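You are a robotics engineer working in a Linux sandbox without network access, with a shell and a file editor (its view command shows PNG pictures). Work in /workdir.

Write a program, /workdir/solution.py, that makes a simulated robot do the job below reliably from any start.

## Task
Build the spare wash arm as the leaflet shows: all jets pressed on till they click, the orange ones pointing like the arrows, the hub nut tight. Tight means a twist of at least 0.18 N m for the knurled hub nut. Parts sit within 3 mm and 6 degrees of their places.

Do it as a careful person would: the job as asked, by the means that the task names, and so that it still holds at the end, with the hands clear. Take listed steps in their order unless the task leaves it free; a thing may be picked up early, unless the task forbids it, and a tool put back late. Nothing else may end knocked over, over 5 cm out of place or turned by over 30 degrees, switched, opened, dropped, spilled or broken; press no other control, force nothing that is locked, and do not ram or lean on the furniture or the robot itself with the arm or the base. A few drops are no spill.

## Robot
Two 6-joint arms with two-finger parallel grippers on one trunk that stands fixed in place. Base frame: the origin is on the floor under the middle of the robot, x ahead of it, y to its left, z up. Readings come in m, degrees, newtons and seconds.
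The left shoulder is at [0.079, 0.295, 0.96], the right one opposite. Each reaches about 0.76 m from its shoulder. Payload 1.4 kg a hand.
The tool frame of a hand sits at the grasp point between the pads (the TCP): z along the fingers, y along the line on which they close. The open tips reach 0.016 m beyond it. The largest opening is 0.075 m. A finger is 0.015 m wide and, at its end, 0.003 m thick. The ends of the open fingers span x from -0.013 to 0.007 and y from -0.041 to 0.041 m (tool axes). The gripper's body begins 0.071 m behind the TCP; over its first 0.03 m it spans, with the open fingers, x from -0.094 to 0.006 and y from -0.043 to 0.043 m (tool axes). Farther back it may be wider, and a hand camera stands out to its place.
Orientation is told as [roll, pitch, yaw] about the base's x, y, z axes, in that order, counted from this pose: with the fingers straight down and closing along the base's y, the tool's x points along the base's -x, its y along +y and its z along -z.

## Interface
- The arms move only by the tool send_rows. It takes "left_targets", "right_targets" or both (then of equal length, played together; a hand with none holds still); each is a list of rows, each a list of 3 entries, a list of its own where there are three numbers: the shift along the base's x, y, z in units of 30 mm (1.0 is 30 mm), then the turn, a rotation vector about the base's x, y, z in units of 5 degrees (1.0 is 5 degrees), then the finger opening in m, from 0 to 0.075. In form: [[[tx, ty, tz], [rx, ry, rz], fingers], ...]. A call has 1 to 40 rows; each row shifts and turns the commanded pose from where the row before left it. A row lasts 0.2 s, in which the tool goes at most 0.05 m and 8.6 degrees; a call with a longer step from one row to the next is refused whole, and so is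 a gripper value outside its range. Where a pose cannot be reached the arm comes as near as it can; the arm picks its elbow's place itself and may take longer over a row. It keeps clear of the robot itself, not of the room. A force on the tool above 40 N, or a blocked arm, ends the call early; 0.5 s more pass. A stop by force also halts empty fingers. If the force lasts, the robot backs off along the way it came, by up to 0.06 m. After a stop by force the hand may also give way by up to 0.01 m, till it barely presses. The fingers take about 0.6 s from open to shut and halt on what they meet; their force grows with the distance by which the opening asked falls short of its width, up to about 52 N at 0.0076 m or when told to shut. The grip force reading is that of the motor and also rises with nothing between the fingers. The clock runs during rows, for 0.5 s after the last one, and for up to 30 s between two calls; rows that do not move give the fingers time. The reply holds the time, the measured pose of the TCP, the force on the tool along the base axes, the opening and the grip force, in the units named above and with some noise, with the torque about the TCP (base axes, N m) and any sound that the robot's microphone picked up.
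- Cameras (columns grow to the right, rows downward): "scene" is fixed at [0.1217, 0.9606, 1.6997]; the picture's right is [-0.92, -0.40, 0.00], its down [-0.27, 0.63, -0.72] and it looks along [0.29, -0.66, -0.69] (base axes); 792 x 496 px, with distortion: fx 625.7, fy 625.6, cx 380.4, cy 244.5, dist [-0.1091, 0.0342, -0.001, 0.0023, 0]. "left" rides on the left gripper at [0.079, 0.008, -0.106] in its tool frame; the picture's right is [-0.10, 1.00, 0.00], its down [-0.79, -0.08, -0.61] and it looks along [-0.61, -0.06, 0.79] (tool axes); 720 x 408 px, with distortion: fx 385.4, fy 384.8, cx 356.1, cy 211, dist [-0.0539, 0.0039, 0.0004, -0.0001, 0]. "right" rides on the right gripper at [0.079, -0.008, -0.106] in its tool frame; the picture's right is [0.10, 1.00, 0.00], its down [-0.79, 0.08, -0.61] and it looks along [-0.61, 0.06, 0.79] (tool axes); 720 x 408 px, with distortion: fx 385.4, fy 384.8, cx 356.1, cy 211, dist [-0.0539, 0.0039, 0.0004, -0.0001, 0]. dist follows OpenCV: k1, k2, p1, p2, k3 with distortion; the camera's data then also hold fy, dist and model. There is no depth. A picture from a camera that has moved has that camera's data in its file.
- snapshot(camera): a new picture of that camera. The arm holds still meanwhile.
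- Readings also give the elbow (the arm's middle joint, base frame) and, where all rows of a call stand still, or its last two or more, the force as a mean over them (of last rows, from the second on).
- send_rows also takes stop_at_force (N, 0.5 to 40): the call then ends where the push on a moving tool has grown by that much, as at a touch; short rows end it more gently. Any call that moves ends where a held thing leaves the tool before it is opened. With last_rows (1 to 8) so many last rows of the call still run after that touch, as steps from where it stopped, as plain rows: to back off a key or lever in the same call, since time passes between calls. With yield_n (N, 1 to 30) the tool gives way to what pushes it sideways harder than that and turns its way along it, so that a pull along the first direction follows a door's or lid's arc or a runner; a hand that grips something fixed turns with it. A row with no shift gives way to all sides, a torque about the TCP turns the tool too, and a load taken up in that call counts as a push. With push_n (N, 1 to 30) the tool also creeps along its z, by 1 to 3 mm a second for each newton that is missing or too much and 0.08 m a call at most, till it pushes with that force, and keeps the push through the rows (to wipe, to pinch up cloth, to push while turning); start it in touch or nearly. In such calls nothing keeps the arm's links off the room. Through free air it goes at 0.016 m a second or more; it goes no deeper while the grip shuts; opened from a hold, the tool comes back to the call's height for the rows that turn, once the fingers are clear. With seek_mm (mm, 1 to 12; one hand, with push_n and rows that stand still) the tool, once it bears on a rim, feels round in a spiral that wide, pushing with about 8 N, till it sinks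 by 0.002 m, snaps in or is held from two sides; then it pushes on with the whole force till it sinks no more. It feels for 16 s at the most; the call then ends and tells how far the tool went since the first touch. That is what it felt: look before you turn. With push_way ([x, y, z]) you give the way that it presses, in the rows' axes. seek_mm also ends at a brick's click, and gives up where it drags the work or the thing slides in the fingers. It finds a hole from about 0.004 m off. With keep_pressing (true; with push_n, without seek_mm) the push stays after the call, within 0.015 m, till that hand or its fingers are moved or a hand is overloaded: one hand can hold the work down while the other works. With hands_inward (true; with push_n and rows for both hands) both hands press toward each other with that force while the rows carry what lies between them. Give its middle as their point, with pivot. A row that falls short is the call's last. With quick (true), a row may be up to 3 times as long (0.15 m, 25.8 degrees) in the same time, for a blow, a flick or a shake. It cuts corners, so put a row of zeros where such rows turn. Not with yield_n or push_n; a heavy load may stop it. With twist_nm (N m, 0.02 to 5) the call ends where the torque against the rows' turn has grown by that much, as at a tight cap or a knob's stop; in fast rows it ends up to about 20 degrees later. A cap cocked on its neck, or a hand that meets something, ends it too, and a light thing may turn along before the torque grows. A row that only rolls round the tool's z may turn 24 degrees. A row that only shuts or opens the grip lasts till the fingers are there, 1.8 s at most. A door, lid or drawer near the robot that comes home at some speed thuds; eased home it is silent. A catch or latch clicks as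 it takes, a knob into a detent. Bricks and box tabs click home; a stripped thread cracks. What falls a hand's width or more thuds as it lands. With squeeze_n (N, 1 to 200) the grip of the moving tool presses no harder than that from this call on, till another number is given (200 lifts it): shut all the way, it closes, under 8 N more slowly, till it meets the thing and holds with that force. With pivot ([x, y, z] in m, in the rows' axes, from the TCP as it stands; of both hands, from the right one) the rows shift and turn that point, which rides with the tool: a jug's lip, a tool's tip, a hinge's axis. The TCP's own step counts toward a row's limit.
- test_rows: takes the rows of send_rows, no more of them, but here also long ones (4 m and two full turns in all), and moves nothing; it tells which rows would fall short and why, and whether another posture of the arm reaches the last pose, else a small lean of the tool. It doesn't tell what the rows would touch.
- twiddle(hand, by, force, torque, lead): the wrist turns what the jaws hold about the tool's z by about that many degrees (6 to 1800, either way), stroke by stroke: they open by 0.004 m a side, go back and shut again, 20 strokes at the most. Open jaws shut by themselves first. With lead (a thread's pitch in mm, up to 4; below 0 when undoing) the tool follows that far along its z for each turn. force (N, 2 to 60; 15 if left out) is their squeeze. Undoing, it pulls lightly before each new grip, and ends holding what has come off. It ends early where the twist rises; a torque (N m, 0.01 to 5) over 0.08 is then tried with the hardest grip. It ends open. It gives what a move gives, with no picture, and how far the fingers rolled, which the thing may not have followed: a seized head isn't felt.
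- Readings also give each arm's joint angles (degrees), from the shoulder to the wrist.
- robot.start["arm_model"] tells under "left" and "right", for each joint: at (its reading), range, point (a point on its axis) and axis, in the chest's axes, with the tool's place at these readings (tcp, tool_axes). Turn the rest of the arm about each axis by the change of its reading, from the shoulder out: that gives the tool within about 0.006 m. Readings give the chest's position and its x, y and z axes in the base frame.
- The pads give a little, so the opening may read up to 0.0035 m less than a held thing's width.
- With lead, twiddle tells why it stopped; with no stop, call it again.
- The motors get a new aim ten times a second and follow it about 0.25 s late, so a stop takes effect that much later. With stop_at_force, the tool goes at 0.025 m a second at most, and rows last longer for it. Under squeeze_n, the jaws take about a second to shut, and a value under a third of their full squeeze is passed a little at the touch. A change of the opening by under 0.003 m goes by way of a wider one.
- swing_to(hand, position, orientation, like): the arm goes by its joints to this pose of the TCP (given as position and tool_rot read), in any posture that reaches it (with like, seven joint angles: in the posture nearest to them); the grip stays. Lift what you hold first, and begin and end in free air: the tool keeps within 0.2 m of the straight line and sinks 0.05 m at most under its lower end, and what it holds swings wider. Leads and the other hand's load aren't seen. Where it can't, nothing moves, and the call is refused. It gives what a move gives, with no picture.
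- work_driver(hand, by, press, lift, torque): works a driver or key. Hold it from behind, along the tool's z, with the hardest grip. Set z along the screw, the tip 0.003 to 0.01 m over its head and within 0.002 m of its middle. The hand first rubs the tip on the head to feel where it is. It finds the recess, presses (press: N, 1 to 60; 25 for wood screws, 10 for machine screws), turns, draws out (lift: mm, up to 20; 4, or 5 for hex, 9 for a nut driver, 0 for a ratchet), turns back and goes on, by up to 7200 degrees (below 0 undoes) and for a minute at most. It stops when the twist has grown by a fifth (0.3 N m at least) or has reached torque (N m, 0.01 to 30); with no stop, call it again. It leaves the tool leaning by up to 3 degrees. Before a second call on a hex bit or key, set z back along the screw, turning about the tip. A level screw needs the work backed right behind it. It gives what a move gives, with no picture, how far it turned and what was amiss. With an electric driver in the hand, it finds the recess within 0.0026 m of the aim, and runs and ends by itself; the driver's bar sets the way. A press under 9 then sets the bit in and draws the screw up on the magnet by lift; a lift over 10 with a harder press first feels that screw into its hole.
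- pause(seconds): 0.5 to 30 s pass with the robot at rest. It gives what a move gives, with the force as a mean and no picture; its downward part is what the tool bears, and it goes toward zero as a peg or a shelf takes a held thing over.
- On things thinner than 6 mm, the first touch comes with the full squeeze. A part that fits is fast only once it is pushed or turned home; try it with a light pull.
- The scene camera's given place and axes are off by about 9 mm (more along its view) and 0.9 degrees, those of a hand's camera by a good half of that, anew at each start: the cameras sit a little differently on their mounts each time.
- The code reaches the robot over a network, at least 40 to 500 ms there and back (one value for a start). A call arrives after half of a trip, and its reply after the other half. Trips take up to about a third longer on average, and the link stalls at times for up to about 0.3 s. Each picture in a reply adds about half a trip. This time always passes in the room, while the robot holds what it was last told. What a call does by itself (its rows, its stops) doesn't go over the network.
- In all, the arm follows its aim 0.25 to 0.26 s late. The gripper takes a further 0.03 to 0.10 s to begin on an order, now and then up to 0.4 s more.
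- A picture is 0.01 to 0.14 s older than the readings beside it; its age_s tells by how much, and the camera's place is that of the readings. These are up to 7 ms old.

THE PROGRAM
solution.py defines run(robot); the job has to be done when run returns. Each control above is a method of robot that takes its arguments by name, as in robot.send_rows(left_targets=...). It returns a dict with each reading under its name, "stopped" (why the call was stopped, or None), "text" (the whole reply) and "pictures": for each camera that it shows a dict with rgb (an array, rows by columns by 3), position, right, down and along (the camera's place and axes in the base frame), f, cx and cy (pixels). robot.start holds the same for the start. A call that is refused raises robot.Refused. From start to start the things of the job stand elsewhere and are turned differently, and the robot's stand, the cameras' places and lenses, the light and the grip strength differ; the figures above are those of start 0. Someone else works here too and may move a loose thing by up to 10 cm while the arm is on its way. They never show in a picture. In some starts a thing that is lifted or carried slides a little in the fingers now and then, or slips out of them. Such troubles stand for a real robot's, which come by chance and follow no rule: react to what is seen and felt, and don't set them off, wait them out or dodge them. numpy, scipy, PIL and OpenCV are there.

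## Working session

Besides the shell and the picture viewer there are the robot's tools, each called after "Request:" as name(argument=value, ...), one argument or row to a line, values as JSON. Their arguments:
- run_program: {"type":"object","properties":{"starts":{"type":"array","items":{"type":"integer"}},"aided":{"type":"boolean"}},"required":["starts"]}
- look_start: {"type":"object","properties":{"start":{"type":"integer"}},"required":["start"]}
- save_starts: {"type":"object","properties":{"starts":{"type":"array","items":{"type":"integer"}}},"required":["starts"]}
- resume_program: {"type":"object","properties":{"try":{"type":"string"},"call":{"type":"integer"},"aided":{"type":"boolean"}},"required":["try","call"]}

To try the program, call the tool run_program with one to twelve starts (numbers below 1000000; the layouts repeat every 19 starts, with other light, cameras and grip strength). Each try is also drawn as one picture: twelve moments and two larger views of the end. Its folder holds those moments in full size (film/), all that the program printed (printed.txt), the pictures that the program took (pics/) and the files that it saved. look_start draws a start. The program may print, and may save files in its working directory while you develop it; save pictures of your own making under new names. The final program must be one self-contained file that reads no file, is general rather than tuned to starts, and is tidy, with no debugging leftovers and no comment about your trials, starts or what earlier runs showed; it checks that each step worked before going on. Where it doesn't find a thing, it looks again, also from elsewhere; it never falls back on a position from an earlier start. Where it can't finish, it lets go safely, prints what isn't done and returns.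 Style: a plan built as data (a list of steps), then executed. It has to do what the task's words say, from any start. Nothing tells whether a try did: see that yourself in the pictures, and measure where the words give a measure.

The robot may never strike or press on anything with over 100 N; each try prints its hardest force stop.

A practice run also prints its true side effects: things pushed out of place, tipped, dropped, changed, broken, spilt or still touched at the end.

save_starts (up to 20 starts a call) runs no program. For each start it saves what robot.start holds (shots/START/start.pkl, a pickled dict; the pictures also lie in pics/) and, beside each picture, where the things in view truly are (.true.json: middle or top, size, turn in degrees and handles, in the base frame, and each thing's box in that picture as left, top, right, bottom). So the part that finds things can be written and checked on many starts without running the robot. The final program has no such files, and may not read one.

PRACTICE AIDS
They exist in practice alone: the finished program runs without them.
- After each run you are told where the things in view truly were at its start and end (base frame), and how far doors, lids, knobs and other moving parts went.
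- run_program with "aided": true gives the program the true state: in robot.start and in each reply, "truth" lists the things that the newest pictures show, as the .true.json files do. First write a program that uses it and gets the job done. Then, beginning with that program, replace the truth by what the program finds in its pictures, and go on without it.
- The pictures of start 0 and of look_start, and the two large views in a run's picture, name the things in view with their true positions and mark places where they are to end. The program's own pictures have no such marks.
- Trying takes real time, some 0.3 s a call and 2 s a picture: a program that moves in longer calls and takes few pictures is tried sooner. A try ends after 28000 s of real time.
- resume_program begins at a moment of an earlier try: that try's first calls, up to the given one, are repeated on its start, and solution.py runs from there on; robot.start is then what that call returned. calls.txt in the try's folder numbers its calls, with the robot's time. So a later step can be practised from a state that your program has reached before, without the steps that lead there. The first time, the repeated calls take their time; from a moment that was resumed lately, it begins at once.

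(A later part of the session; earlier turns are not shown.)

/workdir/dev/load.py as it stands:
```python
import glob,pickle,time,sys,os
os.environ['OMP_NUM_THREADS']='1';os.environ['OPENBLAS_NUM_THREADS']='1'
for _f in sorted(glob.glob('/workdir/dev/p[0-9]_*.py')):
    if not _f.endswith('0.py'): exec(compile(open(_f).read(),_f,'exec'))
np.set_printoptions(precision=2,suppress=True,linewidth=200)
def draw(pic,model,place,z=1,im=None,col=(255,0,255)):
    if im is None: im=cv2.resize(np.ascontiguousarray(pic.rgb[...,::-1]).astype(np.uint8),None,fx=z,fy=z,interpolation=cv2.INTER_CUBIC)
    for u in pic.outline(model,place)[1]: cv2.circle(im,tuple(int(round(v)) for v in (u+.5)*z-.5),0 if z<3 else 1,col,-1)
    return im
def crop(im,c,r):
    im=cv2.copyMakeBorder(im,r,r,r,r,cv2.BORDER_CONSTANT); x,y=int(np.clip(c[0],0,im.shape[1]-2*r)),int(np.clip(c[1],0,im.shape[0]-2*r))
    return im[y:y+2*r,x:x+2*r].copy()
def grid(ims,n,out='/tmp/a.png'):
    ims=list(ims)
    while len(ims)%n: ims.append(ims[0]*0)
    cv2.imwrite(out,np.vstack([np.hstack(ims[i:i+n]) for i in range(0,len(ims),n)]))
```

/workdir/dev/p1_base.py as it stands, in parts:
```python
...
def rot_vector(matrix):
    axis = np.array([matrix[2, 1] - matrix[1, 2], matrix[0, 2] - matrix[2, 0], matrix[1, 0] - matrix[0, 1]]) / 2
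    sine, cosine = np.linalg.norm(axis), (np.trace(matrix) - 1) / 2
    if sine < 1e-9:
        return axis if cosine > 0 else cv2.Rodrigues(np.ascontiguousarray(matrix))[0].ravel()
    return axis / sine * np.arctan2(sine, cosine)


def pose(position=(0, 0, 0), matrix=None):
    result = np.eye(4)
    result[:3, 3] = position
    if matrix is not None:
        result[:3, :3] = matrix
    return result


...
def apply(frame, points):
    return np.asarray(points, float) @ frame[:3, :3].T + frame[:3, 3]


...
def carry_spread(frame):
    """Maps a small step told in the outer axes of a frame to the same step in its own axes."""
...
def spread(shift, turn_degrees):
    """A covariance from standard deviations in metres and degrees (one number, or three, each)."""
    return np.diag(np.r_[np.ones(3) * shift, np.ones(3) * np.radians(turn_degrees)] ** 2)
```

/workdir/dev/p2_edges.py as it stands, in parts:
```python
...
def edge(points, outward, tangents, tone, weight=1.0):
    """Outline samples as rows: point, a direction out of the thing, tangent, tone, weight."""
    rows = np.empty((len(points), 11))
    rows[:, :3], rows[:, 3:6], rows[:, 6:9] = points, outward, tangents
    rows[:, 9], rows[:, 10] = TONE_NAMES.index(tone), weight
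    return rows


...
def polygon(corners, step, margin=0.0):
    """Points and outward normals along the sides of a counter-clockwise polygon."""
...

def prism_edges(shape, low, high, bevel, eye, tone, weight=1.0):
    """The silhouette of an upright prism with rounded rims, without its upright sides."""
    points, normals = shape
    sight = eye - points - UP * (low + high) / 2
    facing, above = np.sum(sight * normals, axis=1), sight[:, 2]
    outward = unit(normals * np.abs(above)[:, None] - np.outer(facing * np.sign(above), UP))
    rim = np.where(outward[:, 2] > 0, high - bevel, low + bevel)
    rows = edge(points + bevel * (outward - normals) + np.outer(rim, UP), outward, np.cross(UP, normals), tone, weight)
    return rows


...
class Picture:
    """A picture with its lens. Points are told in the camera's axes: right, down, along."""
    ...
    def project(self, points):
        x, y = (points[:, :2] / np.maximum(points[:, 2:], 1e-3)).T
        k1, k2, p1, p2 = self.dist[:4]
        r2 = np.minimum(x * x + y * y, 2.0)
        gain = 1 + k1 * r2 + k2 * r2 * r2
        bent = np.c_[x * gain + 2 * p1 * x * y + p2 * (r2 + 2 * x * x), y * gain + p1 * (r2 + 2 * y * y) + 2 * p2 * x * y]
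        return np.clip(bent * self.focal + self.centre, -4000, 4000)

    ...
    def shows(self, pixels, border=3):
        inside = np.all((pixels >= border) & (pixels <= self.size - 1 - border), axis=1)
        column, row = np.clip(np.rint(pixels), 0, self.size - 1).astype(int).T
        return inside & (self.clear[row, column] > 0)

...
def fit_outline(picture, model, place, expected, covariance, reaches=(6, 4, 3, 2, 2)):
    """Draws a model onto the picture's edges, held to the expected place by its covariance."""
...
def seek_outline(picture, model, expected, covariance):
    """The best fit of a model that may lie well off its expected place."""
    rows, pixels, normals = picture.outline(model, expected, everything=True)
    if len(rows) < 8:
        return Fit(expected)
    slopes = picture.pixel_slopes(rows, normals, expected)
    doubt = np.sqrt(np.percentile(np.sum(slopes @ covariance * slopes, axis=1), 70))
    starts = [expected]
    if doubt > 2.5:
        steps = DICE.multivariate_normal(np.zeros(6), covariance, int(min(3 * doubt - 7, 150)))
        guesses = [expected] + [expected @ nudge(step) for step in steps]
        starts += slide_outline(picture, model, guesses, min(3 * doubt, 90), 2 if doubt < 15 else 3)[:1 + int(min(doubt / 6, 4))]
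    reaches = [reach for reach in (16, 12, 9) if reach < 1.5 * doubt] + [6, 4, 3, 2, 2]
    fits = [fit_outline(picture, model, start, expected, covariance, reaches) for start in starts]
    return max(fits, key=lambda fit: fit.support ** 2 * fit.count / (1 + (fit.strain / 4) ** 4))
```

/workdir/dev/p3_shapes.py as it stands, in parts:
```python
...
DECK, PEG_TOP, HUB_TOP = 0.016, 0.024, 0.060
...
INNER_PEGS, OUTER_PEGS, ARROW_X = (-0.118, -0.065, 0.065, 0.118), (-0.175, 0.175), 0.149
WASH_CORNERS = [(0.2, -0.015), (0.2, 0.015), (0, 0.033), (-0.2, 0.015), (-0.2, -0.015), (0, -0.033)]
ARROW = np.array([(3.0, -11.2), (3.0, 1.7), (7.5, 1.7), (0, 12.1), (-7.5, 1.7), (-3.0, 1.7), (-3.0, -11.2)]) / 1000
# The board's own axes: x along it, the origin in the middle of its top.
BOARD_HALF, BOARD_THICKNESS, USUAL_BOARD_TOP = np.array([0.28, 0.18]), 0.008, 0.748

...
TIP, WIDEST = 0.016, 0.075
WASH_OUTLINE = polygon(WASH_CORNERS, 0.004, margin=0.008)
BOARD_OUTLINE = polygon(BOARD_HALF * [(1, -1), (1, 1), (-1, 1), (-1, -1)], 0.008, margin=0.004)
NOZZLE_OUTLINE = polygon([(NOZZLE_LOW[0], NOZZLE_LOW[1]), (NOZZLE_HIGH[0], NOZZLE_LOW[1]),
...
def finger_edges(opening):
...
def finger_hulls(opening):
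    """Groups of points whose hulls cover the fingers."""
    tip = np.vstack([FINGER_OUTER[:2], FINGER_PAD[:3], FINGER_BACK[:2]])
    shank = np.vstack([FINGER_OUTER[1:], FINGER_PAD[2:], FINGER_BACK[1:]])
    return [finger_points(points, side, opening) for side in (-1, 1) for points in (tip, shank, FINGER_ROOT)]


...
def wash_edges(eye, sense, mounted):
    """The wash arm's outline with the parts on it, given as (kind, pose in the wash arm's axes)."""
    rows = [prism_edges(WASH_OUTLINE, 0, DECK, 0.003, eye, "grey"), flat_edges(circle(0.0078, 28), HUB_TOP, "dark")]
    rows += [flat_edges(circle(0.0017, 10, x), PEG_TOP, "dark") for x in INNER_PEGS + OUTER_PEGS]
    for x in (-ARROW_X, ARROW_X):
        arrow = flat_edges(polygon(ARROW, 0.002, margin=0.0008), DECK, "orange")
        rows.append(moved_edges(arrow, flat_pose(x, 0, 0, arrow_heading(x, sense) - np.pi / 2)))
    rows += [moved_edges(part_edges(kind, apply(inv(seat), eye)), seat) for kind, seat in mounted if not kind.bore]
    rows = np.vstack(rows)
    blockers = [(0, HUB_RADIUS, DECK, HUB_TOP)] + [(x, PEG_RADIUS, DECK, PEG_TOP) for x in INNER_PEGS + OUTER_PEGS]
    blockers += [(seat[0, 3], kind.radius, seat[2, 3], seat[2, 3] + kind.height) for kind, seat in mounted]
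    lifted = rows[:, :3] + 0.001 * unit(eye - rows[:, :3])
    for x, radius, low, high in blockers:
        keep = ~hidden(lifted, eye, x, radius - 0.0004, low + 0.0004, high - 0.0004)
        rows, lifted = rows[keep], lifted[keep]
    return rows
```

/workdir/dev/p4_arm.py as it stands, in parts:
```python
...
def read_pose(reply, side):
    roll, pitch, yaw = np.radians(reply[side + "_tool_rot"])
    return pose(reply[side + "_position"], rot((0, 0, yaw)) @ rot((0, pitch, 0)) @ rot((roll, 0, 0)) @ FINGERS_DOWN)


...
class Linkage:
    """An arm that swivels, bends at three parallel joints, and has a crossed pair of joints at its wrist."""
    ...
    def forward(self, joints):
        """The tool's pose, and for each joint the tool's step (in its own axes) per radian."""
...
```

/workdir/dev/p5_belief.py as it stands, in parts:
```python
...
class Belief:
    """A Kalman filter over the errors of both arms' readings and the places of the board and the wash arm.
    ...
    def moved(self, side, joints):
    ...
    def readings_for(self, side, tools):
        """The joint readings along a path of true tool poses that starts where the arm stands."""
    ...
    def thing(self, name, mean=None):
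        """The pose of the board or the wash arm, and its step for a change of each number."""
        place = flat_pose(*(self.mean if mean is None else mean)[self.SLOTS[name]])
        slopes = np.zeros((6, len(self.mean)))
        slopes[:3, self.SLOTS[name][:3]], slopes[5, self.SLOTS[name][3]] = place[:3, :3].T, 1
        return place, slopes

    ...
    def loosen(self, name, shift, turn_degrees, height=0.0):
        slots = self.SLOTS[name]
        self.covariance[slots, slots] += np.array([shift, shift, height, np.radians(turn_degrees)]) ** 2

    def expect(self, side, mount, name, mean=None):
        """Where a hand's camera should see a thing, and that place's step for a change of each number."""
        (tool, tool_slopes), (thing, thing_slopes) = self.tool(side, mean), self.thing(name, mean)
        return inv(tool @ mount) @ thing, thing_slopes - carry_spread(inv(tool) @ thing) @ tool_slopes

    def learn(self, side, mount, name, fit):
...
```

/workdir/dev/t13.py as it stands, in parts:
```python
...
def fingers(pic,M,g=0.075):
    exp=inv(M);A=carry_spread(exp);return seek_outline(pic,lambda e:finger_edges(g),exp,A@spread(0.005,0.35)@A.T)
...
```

```bash
cd /workdir/dev; cat > p6_hand.py <<'EOF'


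# ---------------------------------------------------------------- moving a hand and looking with it

class Trouble(Exception):
    """A step did not work this time."""


def between(start, end, shares):
    """Poses along the straight way from one pose to another."""
    turn = rot_vector(start[:3, :3].T @ end[:3, :3])
    return [pose(start[:3, 3] + share * (end[:3, 3] - start[:3, 3]), start[:3, :3] @ rot(share * turn)) for share in shares]


def row_count(start, end, stride, degrees=6.0):
    step = gap(start, end)
    return int(max(np.linalg.norm(step[:3]) / stride, np.degrees(np.linalg.norm(step[3:])) / degrees)) + 1


class Hand:
    """One arm. Its joints stay behind their command by their friction, so each is led by that much."""

    SLACK = np.radians([0.25, 0.82, 0.41, 0.36, 0.36, 0.36])
    SCATTER = np.radians([0.12, 0.18, 0.24, 0.2, 0.13, 0.15])
    LEAST_STEP = np.radians(0.25)

    def __init__(self, robot, side, belief):
        self.robot, self.side, self.belief, self.linkage = robot, side, belief, belief.linkages[side]
        self.sign = 1 if side == "left" else -1
        self.aim, self.opening, self.sounds = self.linkage.tool, WIDEST, ""
        self.told_mount = inv(self.linkage.tool) @ Picture(robot.start["pictures"][side]).told
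        self.mount, self.load = self.told_mount, None
        self.take(robot.start)

    @property
    def joints(self):
        return self.belief.joints[self.side]

    @property
    def tool(self):
        return self.belief.tool(self.side)[0]

    def take(self, reply):
        self.reply, self.width = reply, reply[self.side + "_grip_width"]
        self.belief.moved(self.side, self.linkage.joints(read_pose(reply, self.side)))
        self.sounds += reply["text"]
        return reply

    def send(self, aims, **options):
        """Plays commanded poses as rows; tells whether they ran to their end."""
        rows = []
        for aim in aims:
            count = row_count(self.aim, aim, 0.048, 8.3)
            shift, turn = aim[:3, 3] - self.aim[:3, 3], np.degrees(rot_vector(aim[:3, :3] @ self.aim[:3, :3].T))
            rows += [[(shift / 0.03 / count).tolist(), (turn / 5 / count).tolist(), float(self.opening)]] * count
            self.aim = aim
        for first in range(0, len(rows), 40):
            reply = self.take(self.robot.send_rows(**{self.side + "_targets": rows[first:first + 40]}, **options))
            if reply["stopped"]:
                self.aim = read_pose(reply, self.side)
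                return False
        return True

    def lead(self, path, **options):
        """Takes the joints through these readings, and corrects the remembered command by where they come to rest."""
        aims, at = [], self.joints
        for joints in path:
            way = np.sign(joints - at) * (np.abs(joints - at) > np.radians(0.04))
            if not aims:
                aims.append(at + self.SLACK * way)
            aims.append(joints + self.SLACK * way)
            at = np.where(way == 0, at, joints)
        if not self.send([self.linkage.forward(aim)[0] for aim in aims + aims[-1:]], **options):
            return False
        miss = (path[-1] - self.joints) * np.abs(way)
        share = np.clip(np.abs(miss).max() / np.radians(2), 0.3, 1)
        self.aim = self.linkage.forward(aims[-1] - share * miss)[0]
        return True

    def follow(self, tools, **options):
        return self.lead(self.belief.readings_for(self.side, tools), **options)

    def line(self, goal, stride=0.012, **options):
        start = self.tool
        count = row_count(start, goal, stride, 4.0) + 1
        return self.follow(between(start, goal, np.arange(1, count + 1) / count), **options)

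    def trim(self, goal, tolerance, point=(0, 0, 0), weights=(1, 1, 0.6, 0.03, 0.03, 0.03), tries=6):
        """Brings a point of the tool to its goal, moving only the joints that gain more than they scatter."""
        choices = [np.flatnonzero([choice >> j & 1 for j in range(6)]) for choice in range(1, 64)]
        for _ in range(tries):
            tool = self.tool
            scale = np.diag(weights) @ np.kron(np.eye(2), tool[:3, :3]) @ carry_spread(pose(point))
            error, slopes = scale @ gap(tool, goal), scale @ self.linkage.forward(self.joints)[1]
            if np.linalg.norm(error) < tolerance:
                return True
            options = []
            for moving in choices:
                some = slopes[:, moving]
                step = np.linalg.solve(some.T @ some + 2e-4 * np.eye(len(moving)), some.T @ error)
                step = np.sign(step) * np.maximum(np.abs(step), self.LEAST_STEP)
                options.append((np.sum((error - some @ step) ** 2) + np.sum((some * self.SCATTER[moving]) ** 2), moving, step))
            _, moving, step = min(options, key=lambda option: option[0])
            joints = self.joints.copy()
            joints[moving] += step - np.sign(step) * np.radians(0.08)
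            self.lead([joints])
        return False

    def grip(self, opening, **options):
        self.opening = opening
        return self.send([self.aim] * 2, **options)

    def picture(self):
        """A new picture, with the fingers left out."""
        picture = Picture(self.robot.snapshot(camera=self.side)["pictures"][self.side])
        self.belief.moved(self.side, self.linkage.joints(picture.told @ inv(self.told_mount)))
        for hull in finger_hulls(self.width):
            picture.cover(apply(inv(self.mount), hull))
        picture.camera = self.tool @ self.mount
        return picture

    def find_fingers(self, picture):
        """Measures where the camera truly sits on the hand, by the outline of the fingers."""
        expected = inv(self.told_mount)
        carry = carry_spread(expected)
        clear, picture.clear = picture.clear, np.ones_like(picture.clear)
        fit = seek_outline(picture, lambda eye: finger_edges(self.width), expected, carry @ spread(0.005, 0.35) @ carry.T)
        picture.clear = clear
        return fit
EOF
cat > p7_bench.py <<'EOF'


# ---------------------------------------------------------------- finding the board and the wash arm

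def top_view(picture, height, cell=0.005):
    """The colours of a level plane before the robot, where it is in view, and each cell's place."""
    points = np.stack(np.meshgrid(np.arange(0.15, 1.0, cell), np.arange(-0.65, 0.65, cell), height, indexing="ij"), axis=-1)[:, :, 0]
    seen = apply(inv(picture.camera), points.reshape(-1, 3))
    pixels = picture.project(seen)
    shown = picture.shows(pixels) & (seen[:, 2] > 0.05)
    return picture.colours(pixels.reshape(points.shape[:2] + (2,))), shown.reshape(points.shape[:2]), points


def match_shape(likeness, points, corners):
    """The place and yaw at which a flat shape covers the most of a top view's likeness."""
    cell = points[1, 0, 0] - points[0, 0, 0]
    half, found = int(np.linalg.norm(corners, axis=1).max() / cell) + 1, []
    for yaw in np.radians(np.arange(-180, 0, 3)):
        shape = np.zeros((2 * half + 1,) * 2, np.float32)
        turned = corners @ rot((0, 0, yaw))[:2, :2].T / cell + half
        cv2.fillConvexPoly(shape, np.rint(turned[:, ::-1]).astype(np.int32), 1)
        cover = cv2.filter2D(likeness.astype(np.float32), -1, shape, borderType=cv2.BORDER_CONSTANT) / shape.sum()
        _, score, _, (column, row) = cv2.minMaxLoc(cover)
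        found.append((score, *points[row, column, :2], yaw))
    return max(found)


class Bench:
    """What is known of the things on the table."""

    def __init__(self, robot):
        self.belief = Belief({side: Linkage(robot.start, side) for side in ("left", "right")})
        self.hands = [Hand(robot, side, self.belief) for side in ("left", "right")]
        self.belief.mean[Belief.SLOTS["board"][2]] = TABLE_HEIGHT
        self.belief.loosen("board", 0, 0, height=0.02)
        self.found, self.sense, self.mounted, self.loose = set(), 1, [], []

    @property
    def board(self):
        return self.belief.thing("board")[0]

    @property
    def wash(self):
        return self.belief.thing("wash")[0]

    def model(self, name):
        return board_edges if name == "board" else partial(wash_edges, sense=self.sense, mounted=self.mounted)

    def fit(self, hand, picture, name):
        expected, slopes = self.belief.expect(hand.side, hand.mount, name)
        return seek_outline(picture, self.model(name), expected, slopes @ self.belief.covariance @ slopes.T + spread(0.0003, 0.05))

    def accept(self, hand, picture, name, fit):
        self.belief.learn(hand.side, hand.mount, name, fit)
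        picture.camera = hand.tool @ hand.mount

    def search(self, hand, picture, name):
        """Looks all over a picture for the board or the wash arm."""
        colours, shown, points = top_view(picture, self.board[2, 3] + (DECK if name == "wash" else 0))
        red, green, blue = np.moveaxis(colours + 4, -1, 0)
        greenness = 2 * green / (red + blue)
        if name == "board":
            likeness, corners = np.where((greenness > 1.12) & (green > red), 1, -0.4), BOARD_CORNERS
        else:
            on_board = np.all(np.abs(apply(inv(self.board), points)[..., :2]) < BOARD_HALF, axis=-1)
            likeness, corners = np.where((greenness < 1.12) & (blue > 0.8 * red), on_board, -1), WASH_CORNERS
        score, *place = match_shape(likeness * shown, points, corners)
        kept = self.belief.mean.copy(), self.belief.covariance.copy()
        self.belief.put(name, *place)
        self.belief.loosen(name, 0.02, 3)
        fit = self.fit(hand, picture, name)
        if score > 0.15 and fit.support > 0.75 and fit.count > 90:
            self.accept(hand, picture, name, fit)
            self.found.add(name)
        else:
            self.belief.mean, self.belief.covariance = kept
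        return fit

    def look(self, hand):
        """Takes a picture and learns from the board and the wash arm in it."""
        picture = hand.picture()
        picture.fits = {}
        for name in ("board", "wash"):
            if name in self.found:
                fit = self.fit(hand, picture, name)
                if fit.support > 0.7 and fit.count > 25:
                    self.accept(hand, picture, name, fit)
            elif name == "board" or "board" in self.found:
                fit = self.search(hand, picture, name)
            else:
                continue
            picture.fits[name] = fit
        return picture
EOF
python3 - <<'EOF'
s=open('/workdir/dev/p3_shapes.py').read()
s=s.replace("WASH_CORNERS = [(0.2, -0.015), (0.2, 0.015), (0, 0.033), (-0.2, 0.015), (-0.2, -0.015), (0, -0.033)]","WASH_CORNERS = np.array([(0.2, -0.015), (0.2, 0.015), (0, 0.033), (-0.2, 0.015), (-0.2, -0.015), (0, -0.033)])")
s=s.replace("BOARD_HALF, BOARD_THICKNESS, USUAL_BOARD_TOP = np.array([0.28, 0.18]), 0.008, 0.748","BOARD_HALF, BOARD_THICKNESS = np.array([0.28, 0.18]), 0.008\nBOARD_CORNERS = BOARD_HALF * [(1, -1), (1, 1), (-1, 1), (-1, -1)]\nTABLE_HEIGHT = 0.75  # a common one; the pictures tell the true height")
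s=s.replace("polygon(BOARD_HALF * [(1, -1), (1, 1), (-1, 1), (-1, -1)], 0.008, margin=0.004)","polygon(BOARD_CORNERS, 0.008, margin=0.004)")
open('/workdir/dev/p3_shapes.py','w').write(s)
EOF
cat > t16.py <<'EOF'
exec(open('/workdir/dev/load.py').read())
class R: pass
for k in range(19):
    r=R();r.start=pickle.load(open(f'/workdir/shots/{k}/start.pkl','rb'));r.snapshot=lambda camera:r.start
    b=Bench(r);t=time.time();out=[]
    for h in b.hands:
        f=h.find_fingers(h.picture());h.mount=inv(f.place);out+=['|',round(f.support,2)]
        p=b.look(h);out+=[(n,round(float(f.support),2),f.count) for n,f in p.fits.items()]
    print(k,*out,b.belief.mean[54:]*1e3,round(time.time()-t,1))
EOF
python3 t16.py
```

```text
0 | 0.93 ('board', 0.97, 139) ('wash', 0.55, 239) | 0.94 ('board', 0.93, 59) ('wash', 0.34, 143) [  538.77    58.52   748.81 -1582.29     0.       0.       0.  ] 5.8
1 | 0.92 ('board', 0.99, 54) | 0.83 ('board', 0.9, 119) ('wash', 0.41, 191) [  532.77   -59.29   741.27 -1587.54     0.       0.       0.  ] 4.6
2 | 0.92 ('board', 0.97, 103) ('wash', 0.42, 170) | 0.85 ('board', 0.9, 115) ('wash', 0.41, 176) [  583.07     0.56   746.43 -1542.37     0.       0.       0.  ] 5.4
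3 | 0.93 ('board', 0.92, 108) ('wash', 0.33, 184) | 0.94 ('board', 0.92, 51) ('wash', 0.43, 109) [  529.4     -4.29   744.74 -1562.1      0.       0.       0.  ] 5.3
4 | 0.86 ('board', 0.96, 157) ('wash', 0.97, 248) | 0.84 ('board', 0.94, 130) ('wash', 0.96, 250) [  477.01    47.45   742.72 -1566.69   512.43    47.81 -1565.38] 4.4
5 | 0.84 ('board', 0.93, 146) ('wash', 0.95, 196) | 0.95 ('board', 0.93, 50) ('wash', 0.85, 110) [  582.17    50.96   748.57 -1566.82   618.3     50.59 -1568.37] 4.0
6 | 0.88 ('board', 0.92, 109) ('wash', 0.55, 258) | 0.95 ('board', 0.88, 58) ('wash', 0.45, 142) [  479.26    46.22   746.04 -1546.21     0.       0.       0.  ] 5.6
7 | 0.93 ('board', 0.97, 39) | 0.94 ('board', 0.91, 110) ('wash', 0.38, 153) [  589.95  -116.7    740.36 -1595.57     0.       0.       0.  ] 4.2
8 | 0.92 ('board', 0.98, 150) ('wash', 0.96, 193) | 0.97 ('board', 0.95, 42) ('wash', 0.88, 73) [  581.42    98.42   750.19 -1555.95   617.6     98.62 -1554.79] 4.2
9 | 0.91 ('board', 0.99, 148) ('wash', 0.52, 251) | 0.89 ('board', 0.97, 178) ('wash', 0.92, 229) [  489.74    50.53   752.46 -1558.55   525.51    51.11 -1559.39] 6.0
10 | 0.95 ('board', 0.94, 132) ('wash', 0.57, 240) | 0.94 ('board', 0.87, 53) ('wash', 0.36, 124) [  531.82    50.84   749.17 -1581.27     0.       0.       0.  ] 5.4
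11 | 0.94 ('board', 0.94, 36) | 0.92 ('board', 0.94, 76) [  0.   0. 750.   0.   0.   0.   0.] 3.1
12 | 0.93 ('board', 0.99, 86) | 0.92 ('board', 0.87, 46) [  0.   0. 750.   0.   0.   0.   0.] 3.2
13 | 0.94 ('board', 0.96, 123) ('wash', 0.95, 277) | 0.95 ('board', 0.87, 62) ('wash', 0.79, 151) [  482.99    47.67   749.89 -1573.91   518.19    48.65 -1574.22] 5.0
14 | 0.97 ('board', 0.98, 162) ('wash', 0.86, 200) | 0.96 ('board', 0.95, 55) ('wash', 0.85, 147) [  589.34    54.2    755.47 -1577.04   625.95    54.58 -1577.43] 4.2
15 | 0.79 ('board', 0.95, 155) ('wash', 0.96, 205) | 0.96 ('board', 0.98, 105) ('wash', 0.94, 248) [  481.64    -0.32   749.09 -1561.49   517.35     0.85 -1560.52] 4.8
16 | 0.85 ('board', 0.81, 32) | 0.92 ('board', 0.98, 102) ('wash', 0.92, 58) [  634.77    -5.75   746.62 -1577.37     0.       0.       0.  ] 4.5
17 | 0.85 ('board', 0.97, 57) | 0.97 ('board', 0.91, 59) [  0.   0. 750.   0.   0.   0.   0.] 3.1
18 | 0.86 ('board', 0.9, 137) ('wash', 0.67, 191) | 0.92 ('board', 0.94, 143) ('wash', 0.52, 235) [  533.79   -46.09   748.01 -1543.96     0.       0.       0.  ] 6.0
```

```bash
cd /workdir/dev; cat > t16.py <<'EOF'
exec(open('/workdir/dev/load.py').read())
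class R: pass
ims=[]
for k in (0,2,6,10):
    r=R();r.start=pickle.load(open(f'/workdir/shots/{k}/start.pkl','rb'));r.snapshot=lambda camera:r.start
    b=Bench(r);t=time.time();out=[]
    for h in b.hands[:1]:
        f=h.find_fingers(h.picture());h.mount=inv(f.place);out+=['|',round(f.support,2)]
        p=b.look(h);out+=[(n,round(float(f.support),2),f.count) for n,f in p.fits.items()]
        ims.append(draw(p,b.model('wash'),p.fits['wash'].place,im=draw(p,board_edges,p.fits['board'].place,col=(0,255,255))))
    print(k,*out,b.belief.mean[54:]*1e3,round(time.time()-t,1))
grid(ims,2)
EOF
python3 t16.py
```

```text
0 | 0.93 ('board', 0.97, 139) ('wash', 0.55, 239) [  536.79    58.93   751.79 -1588.27     0.       0.       0.  ] 3.3
2 | 0.92 ('board', 0.97, 103) ('wash', 0.44, 170) [  581.88    -3.09   747.44 -1540.48     0.       0.       0.  ] 3.2
6 | 0.88 ('board', 0.92, 109) ('wash', 0.55, 258) [  489.73    59.24   745.86 -1501.51     0.       0.       0.  ] 3.4
10 | 0.95 ('board', 0.94, 132) ('wash', 0.56, 240) [  533.87    53.48   749.7  -1579.23     0.       0.       0.  ] 2.9
```

View /tmp/a.png

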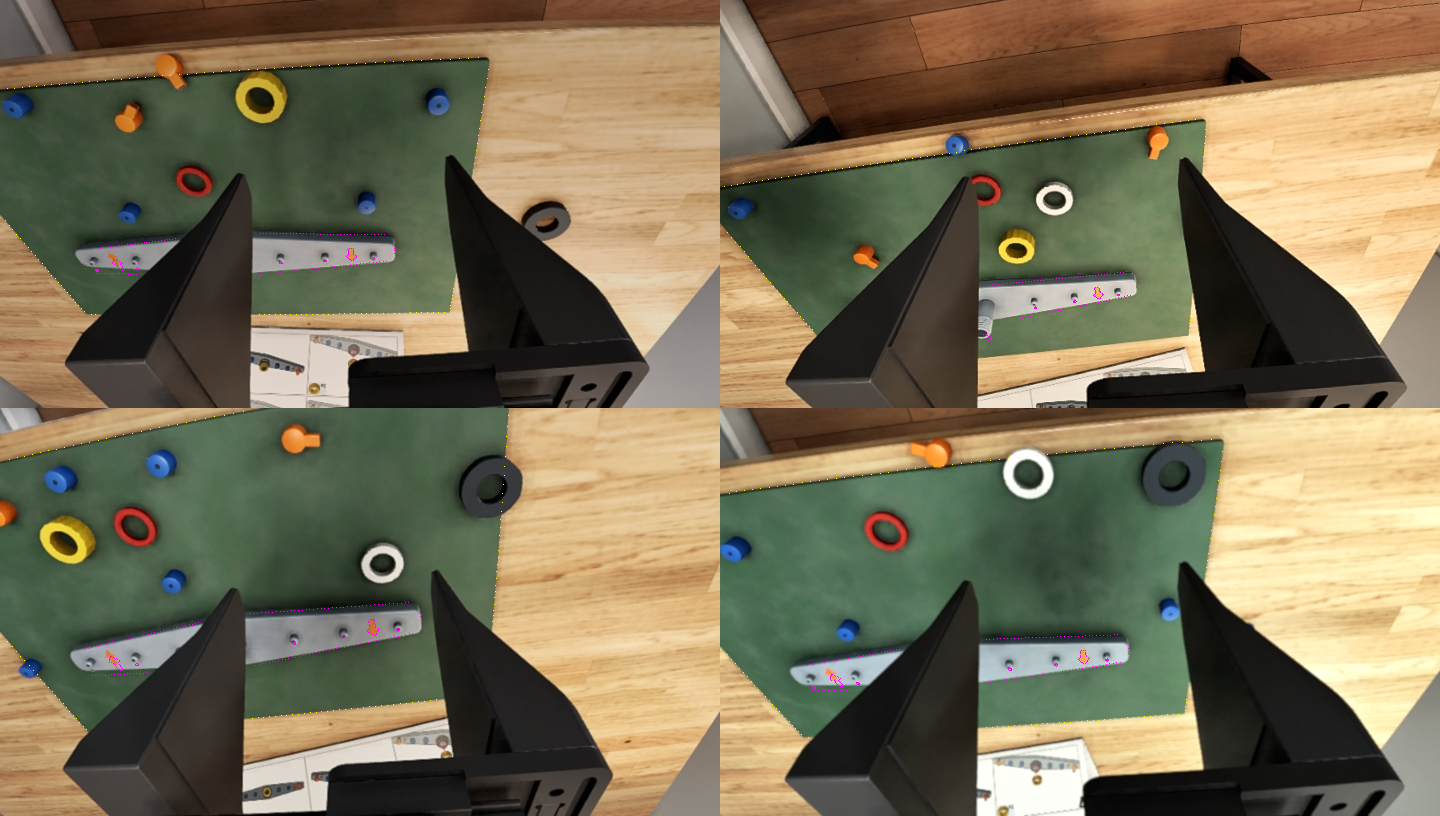

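```bash
cd /workdir/dev; cat > t16.py <<'EOF'
exec(open('/workdir/dev/load.py').read())
class R: pass
ims=[]
for k in (0,2,6,10):
    r=R();r.start=pickle.load(open(f'/workdir/shots/{k}/start.pkl','rb'));r.snapshot=lambda camera:r.start
    b=Bench(r);t=time.time();out=[]
    h=b.hands[0]
    f=h.find_fingers(h.picture());h.mount=inv(f.place)
    p=b.look(h);f=p.fits['wash']
    W=inv(b.board)@p.camera@f.place;print(k,f.support,f.strain,W[:3,3]*1e3,np.degrees(rot_vector(W[:3,:3])))
    e=inv(p.camera)@b.board@pose((0,0.035,0));f=fit_outline(p,b.model('wash'),e,e,spread(0.003,0.5));W=inv(b.board)@p.camera@f.place;print('  ',f.support,W[:3,3]*1e3,np.degrees(rot_vector(W[:3,:3])))
    ims.append(crop(draw(p,b.model('wash'),f.place,3),(720,750),600)[420:780])
grid(ims,1)
EOF
python3 t16.py
```

```text
0 0.5533706056319894 0.7586903593391403 [ 1.82 40.9   0.65] [-0.17  0.11  1.87]
   0.9098464773402847 [ 1.79 34.46  1.9 ] [-0.26  0.19 -0.23]
2 0.4395181174932692 1.174457007435409 [-2.35 46.06 -1.45] [-0.04 -0.47  3.55]
   0.9290010878327615 [-1.76 36.18 -1.43] [-0.2  -0.37  0.13]
6 0.552430234514477 0.9939569571136322 [-0.02 39.05  0.54] [-0.14 -0.03  1.37]
   0.9648735229549428 [ 0.07 35.07  1.07] [-0.11 -0.04 -0.13]
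10 0.5639371647262615 0.7939656795971897 [ 0.36 40.29  0.55] [-0.13  0.    1.64]
   0.8555143525497417 [ 0.48 34.48  1.66] [-0.03  0.05 -0.13]
```

View /tmp/a.png

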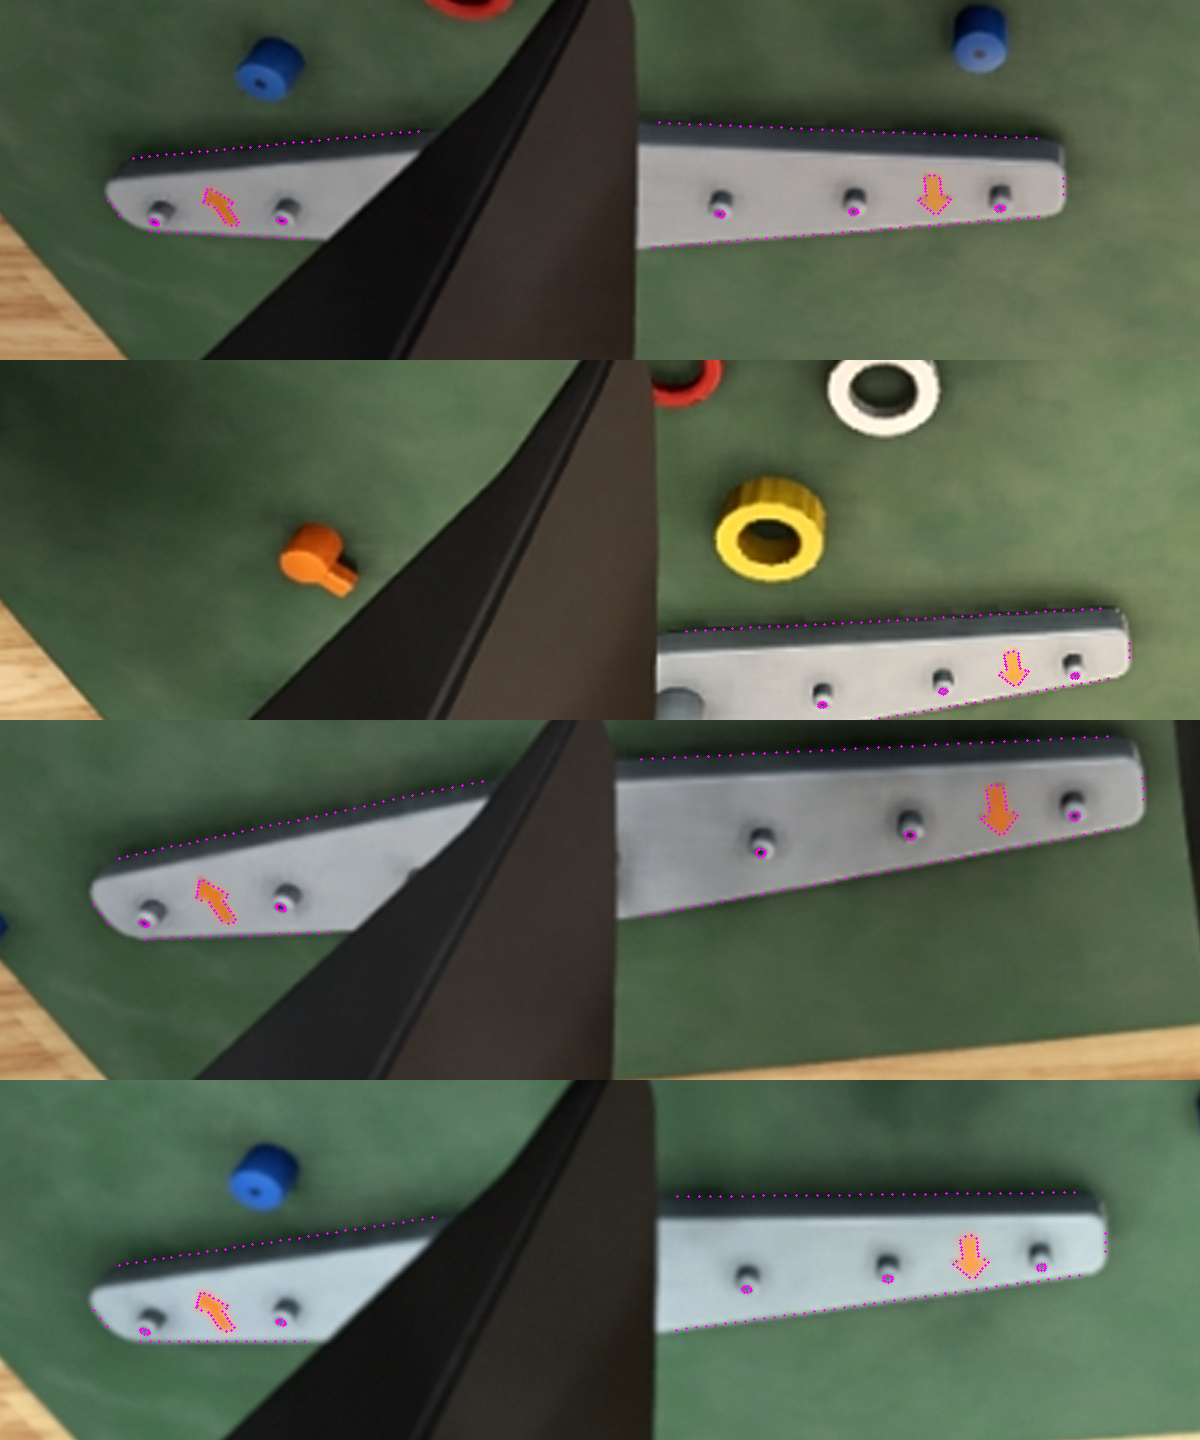

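```bash
cd /workdir/dev; python3 - <<'EOF'
s=open('p2_edges.py').read()
s=s.replace("""    reaches = [reach for reach in (16, 12, 9) if reach < 1.5 * doubt] + [6, 4, 3, 2, 2]
    fits = [fit_outline(picture, model, start, expected, covariance, reaches) for start in starts]
    return max(fits, key=lambda fit: fit.support ** 2 * fit.count / (1 + (fit.strain / 4) ** 4))
""","""    fits = [fit_outline(picture, model, start, expected, covariance) for start in starts]
    if doubt > 4 and max(fit.support for fit in fits) < 0.9:
        fits += [fit_outline(picture, model, fit.place, expected, covariance, (14, 10, 7, 5, 3, 2, 2)) for fit in fits]
    return max(fits, key=lambda fit: fit.support ** 2 * fit.count / (1 + (fit.strain / 4) ** 4))
""")
s=s.replace("""    rows = edge(points + bevel * (outward - normals) + np.outer(rim, UP), outward, np.cross(UP, normals), tone, weight)
    return rows
""","""    weight = np.where(outward[:, 2] > 0, 1.0, foot_weight)
    return edge(points + bevel * (outward - normals) + np.outer(rim, UP), outward, np.cross(UP, normals), tone, weight)
""").replace("def prism_edges(shape, low, high, bevel, eye, tone, weight=1.0):","def prism_edges(shape, low, high, bevel, eye, tone, foot_weight=1.0):")
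open('p2_edges.py','w').write(s)
s=open('p3_shapes.py').read()
s=s.replace('prism_edges(WASH_OUTLINE, 0, DECK, 0.003, eye, "grey")','prism_edges(WASH_OUTLINE, 0, DECK, 0.003, eye, "grey", 0.3)')
open('p3_shapes.py','w').write(s)
EOF
cat > t16.py <<'EOF'
exec(open('/workdir/dev/load.py').read())
class R: pass
for k in range(19):
    r=R();r.start=pickle.load(open(f'/workdir/shots/{k}/start.pkl','rb'));r.snapshot=lambda camera:r.start
    b=Bench(r);t=time.time();out=[]
    for h in b.hands:
        f=h.find_fingers(h.picture());h.mount=inv(f.place);out+=['|',round(f.support,2)]
        p=b.look(h);out+=[(n,round(float(f.support),2),f.count) for n,f in p.fits.items()]
    print(k,*out,b.belief.mean[54:]*1e3,round(time.time()-t,1))
EOF
python3 t16.py
```

```text
0 | 0.93 ('board', 0.97, 139) ('wash', 0.94, 243) | 0.94 ('board', 0.93, 60) ('wash', 0.9, 156) [  539.85    55.88   754.22 -1576.8    575.57    54.3  -1582.63] 3.6
1 | 0.92 ('board', 0.99, 54) | 0.83 ('board', 0.91, 119) ('wash', 0.95, 193) [  531.39   -55.47   744.37 -1598.41   567.14   -56.01 -1595.72] 4.0
2 | 0.92 ('board', 0.97, 103) ('wash', 0.95, 164) | 0.86 ('board', 0.9, 115) ('wash', 0.9, 190) [  581.71     2.69   746.18 -1544.24   616.97     4.41 -1539.39] 3.6
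3 | 0.93 ('board', 0.92, 108) ('wash', 0.94, 181) | 0.94 ('board', 0.92, 51) ('wash', 0.7, 114) [  528.29    -3.46   746.12 -1562.22   563.57    -2.56 -1559.36] 3.2
4 | 0.86 ('board', 0.96, 157) ('wash', 0.97, 248) | 0.84 ('board', 0.94, 130) ('wash', 0.97, 250) [  477.01    47.48   742.74 -1566.66   512.35    47.82 -1565.79] 3.8
5 | 0.84 ('board', 0.93, 146) ('wash', 0.96, 197) | 0.95 ('board', 0.93, 50) ('wash', 0.81, 112) [  582.14    51.17   748.45 -1566.43   617.86    50.71 -1570.26] 3.2
6 | 0.88 ('board', 0.92, 109) ('wash', 0.97, 260) | 0.95 ('board', 0.87, 57) ('wash', 0.92, 155) [  478.27    48.06   745.29 -1552.64   513.87    48.35 -1556.37] 4.0
7 | 0.93 ('board', 0.97, 39) | 0.94 ('board', 0.91, 110) ('wash', 0.95, 154) [  588.75  -114.67   742.93 -1608.15   626.61  -114.99 -1605.14] 3.7
8 | 0.93 ('board', 0.98, 150) ('wash', 0.97, 193) | 0.97 ('board', 0.95, 43) ('wash', 0.84, 73) [  581.73    98.39   749.69 -1555.15   617.73    98.61 -1554.65] 4.0
9 | 0.91 ('board', 0.99, 148) ('wash', 0.93, 252) | 0.89 ('board', 0.97, 178) ('wash', 0.95, 228) [  488.89    50.98   751.78 -1558.69   524.22    51.76 -1558.68] 3.8
10 | 0.95 ('board', 0.94, 132) ('wash', 0.92, 244) | 0.94 ('board', 0.87, 53) ('wash', 0.83, 133) [  534.24    47.55   753.66 -1574.09   569.48    47.81 -1576.08] 3.9
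11 | 0.94 ('board', 0.94, 37) | 0.92 ('board', 0.94, 76) [  0.   0. 750.   0.   0.   0.   0.] 2.8
12 | 0.93 ('board', 0.99, 86) | 0.92 ('board', 0.87, 46) [  0.   0. 750.   0.   0.   0.   0.] 3.0
13 | 0.94 ('board', 0.96, 124) ('wash', 0.96, 277) | 0.95 ('board', 0.85, 62) ('wash', 0.85, 151) [  483.08    47.75   750.24 -1574.05   518.1     48.8  -1574.63] 4.6
14 | 0.97 ('board', 0.98, 162) ('wash', 0.85, 200) | 0.96 ('board', 0.95, 55) ('wash', 0.83, 146) [  589.01    54.54   755.7  -1577.37   625.08    54.8  -1580.17] 4.0
15 | 0.79 ('board', 0.95, 155) ('wash', 0.95, 205) | 0.96 ('board', 0.98, 105) ('wash', 0.94, 249) [  481.65    -0.32   749.1  -1561.47   517.35     0.85 -1560.93] 4.5
16 | 0.85 ('board', 0.83, 31) | 0.92 ('board', 0.98, 102) ('wash', 0.92, 84) [  634.77    -5.75   746.62 -1577.42     0.       0.       0.  ] 4.4
17 | 0.85 ('board', 0.97, 57) | 0.97 ('board', 0.91, 57) [  0.   0. 750.   0.   0.   0.   0.] 3.0
18 | 0.86 ('board', 0.9, 137) ('wash', 0.9, 203) | 0.92 ('board', 0.94, 143) ('wash', 0.88, 236) [  534.33   -44.99   751.08 -1541.62   570.1    -43.29 -1540.32] 4.4
```

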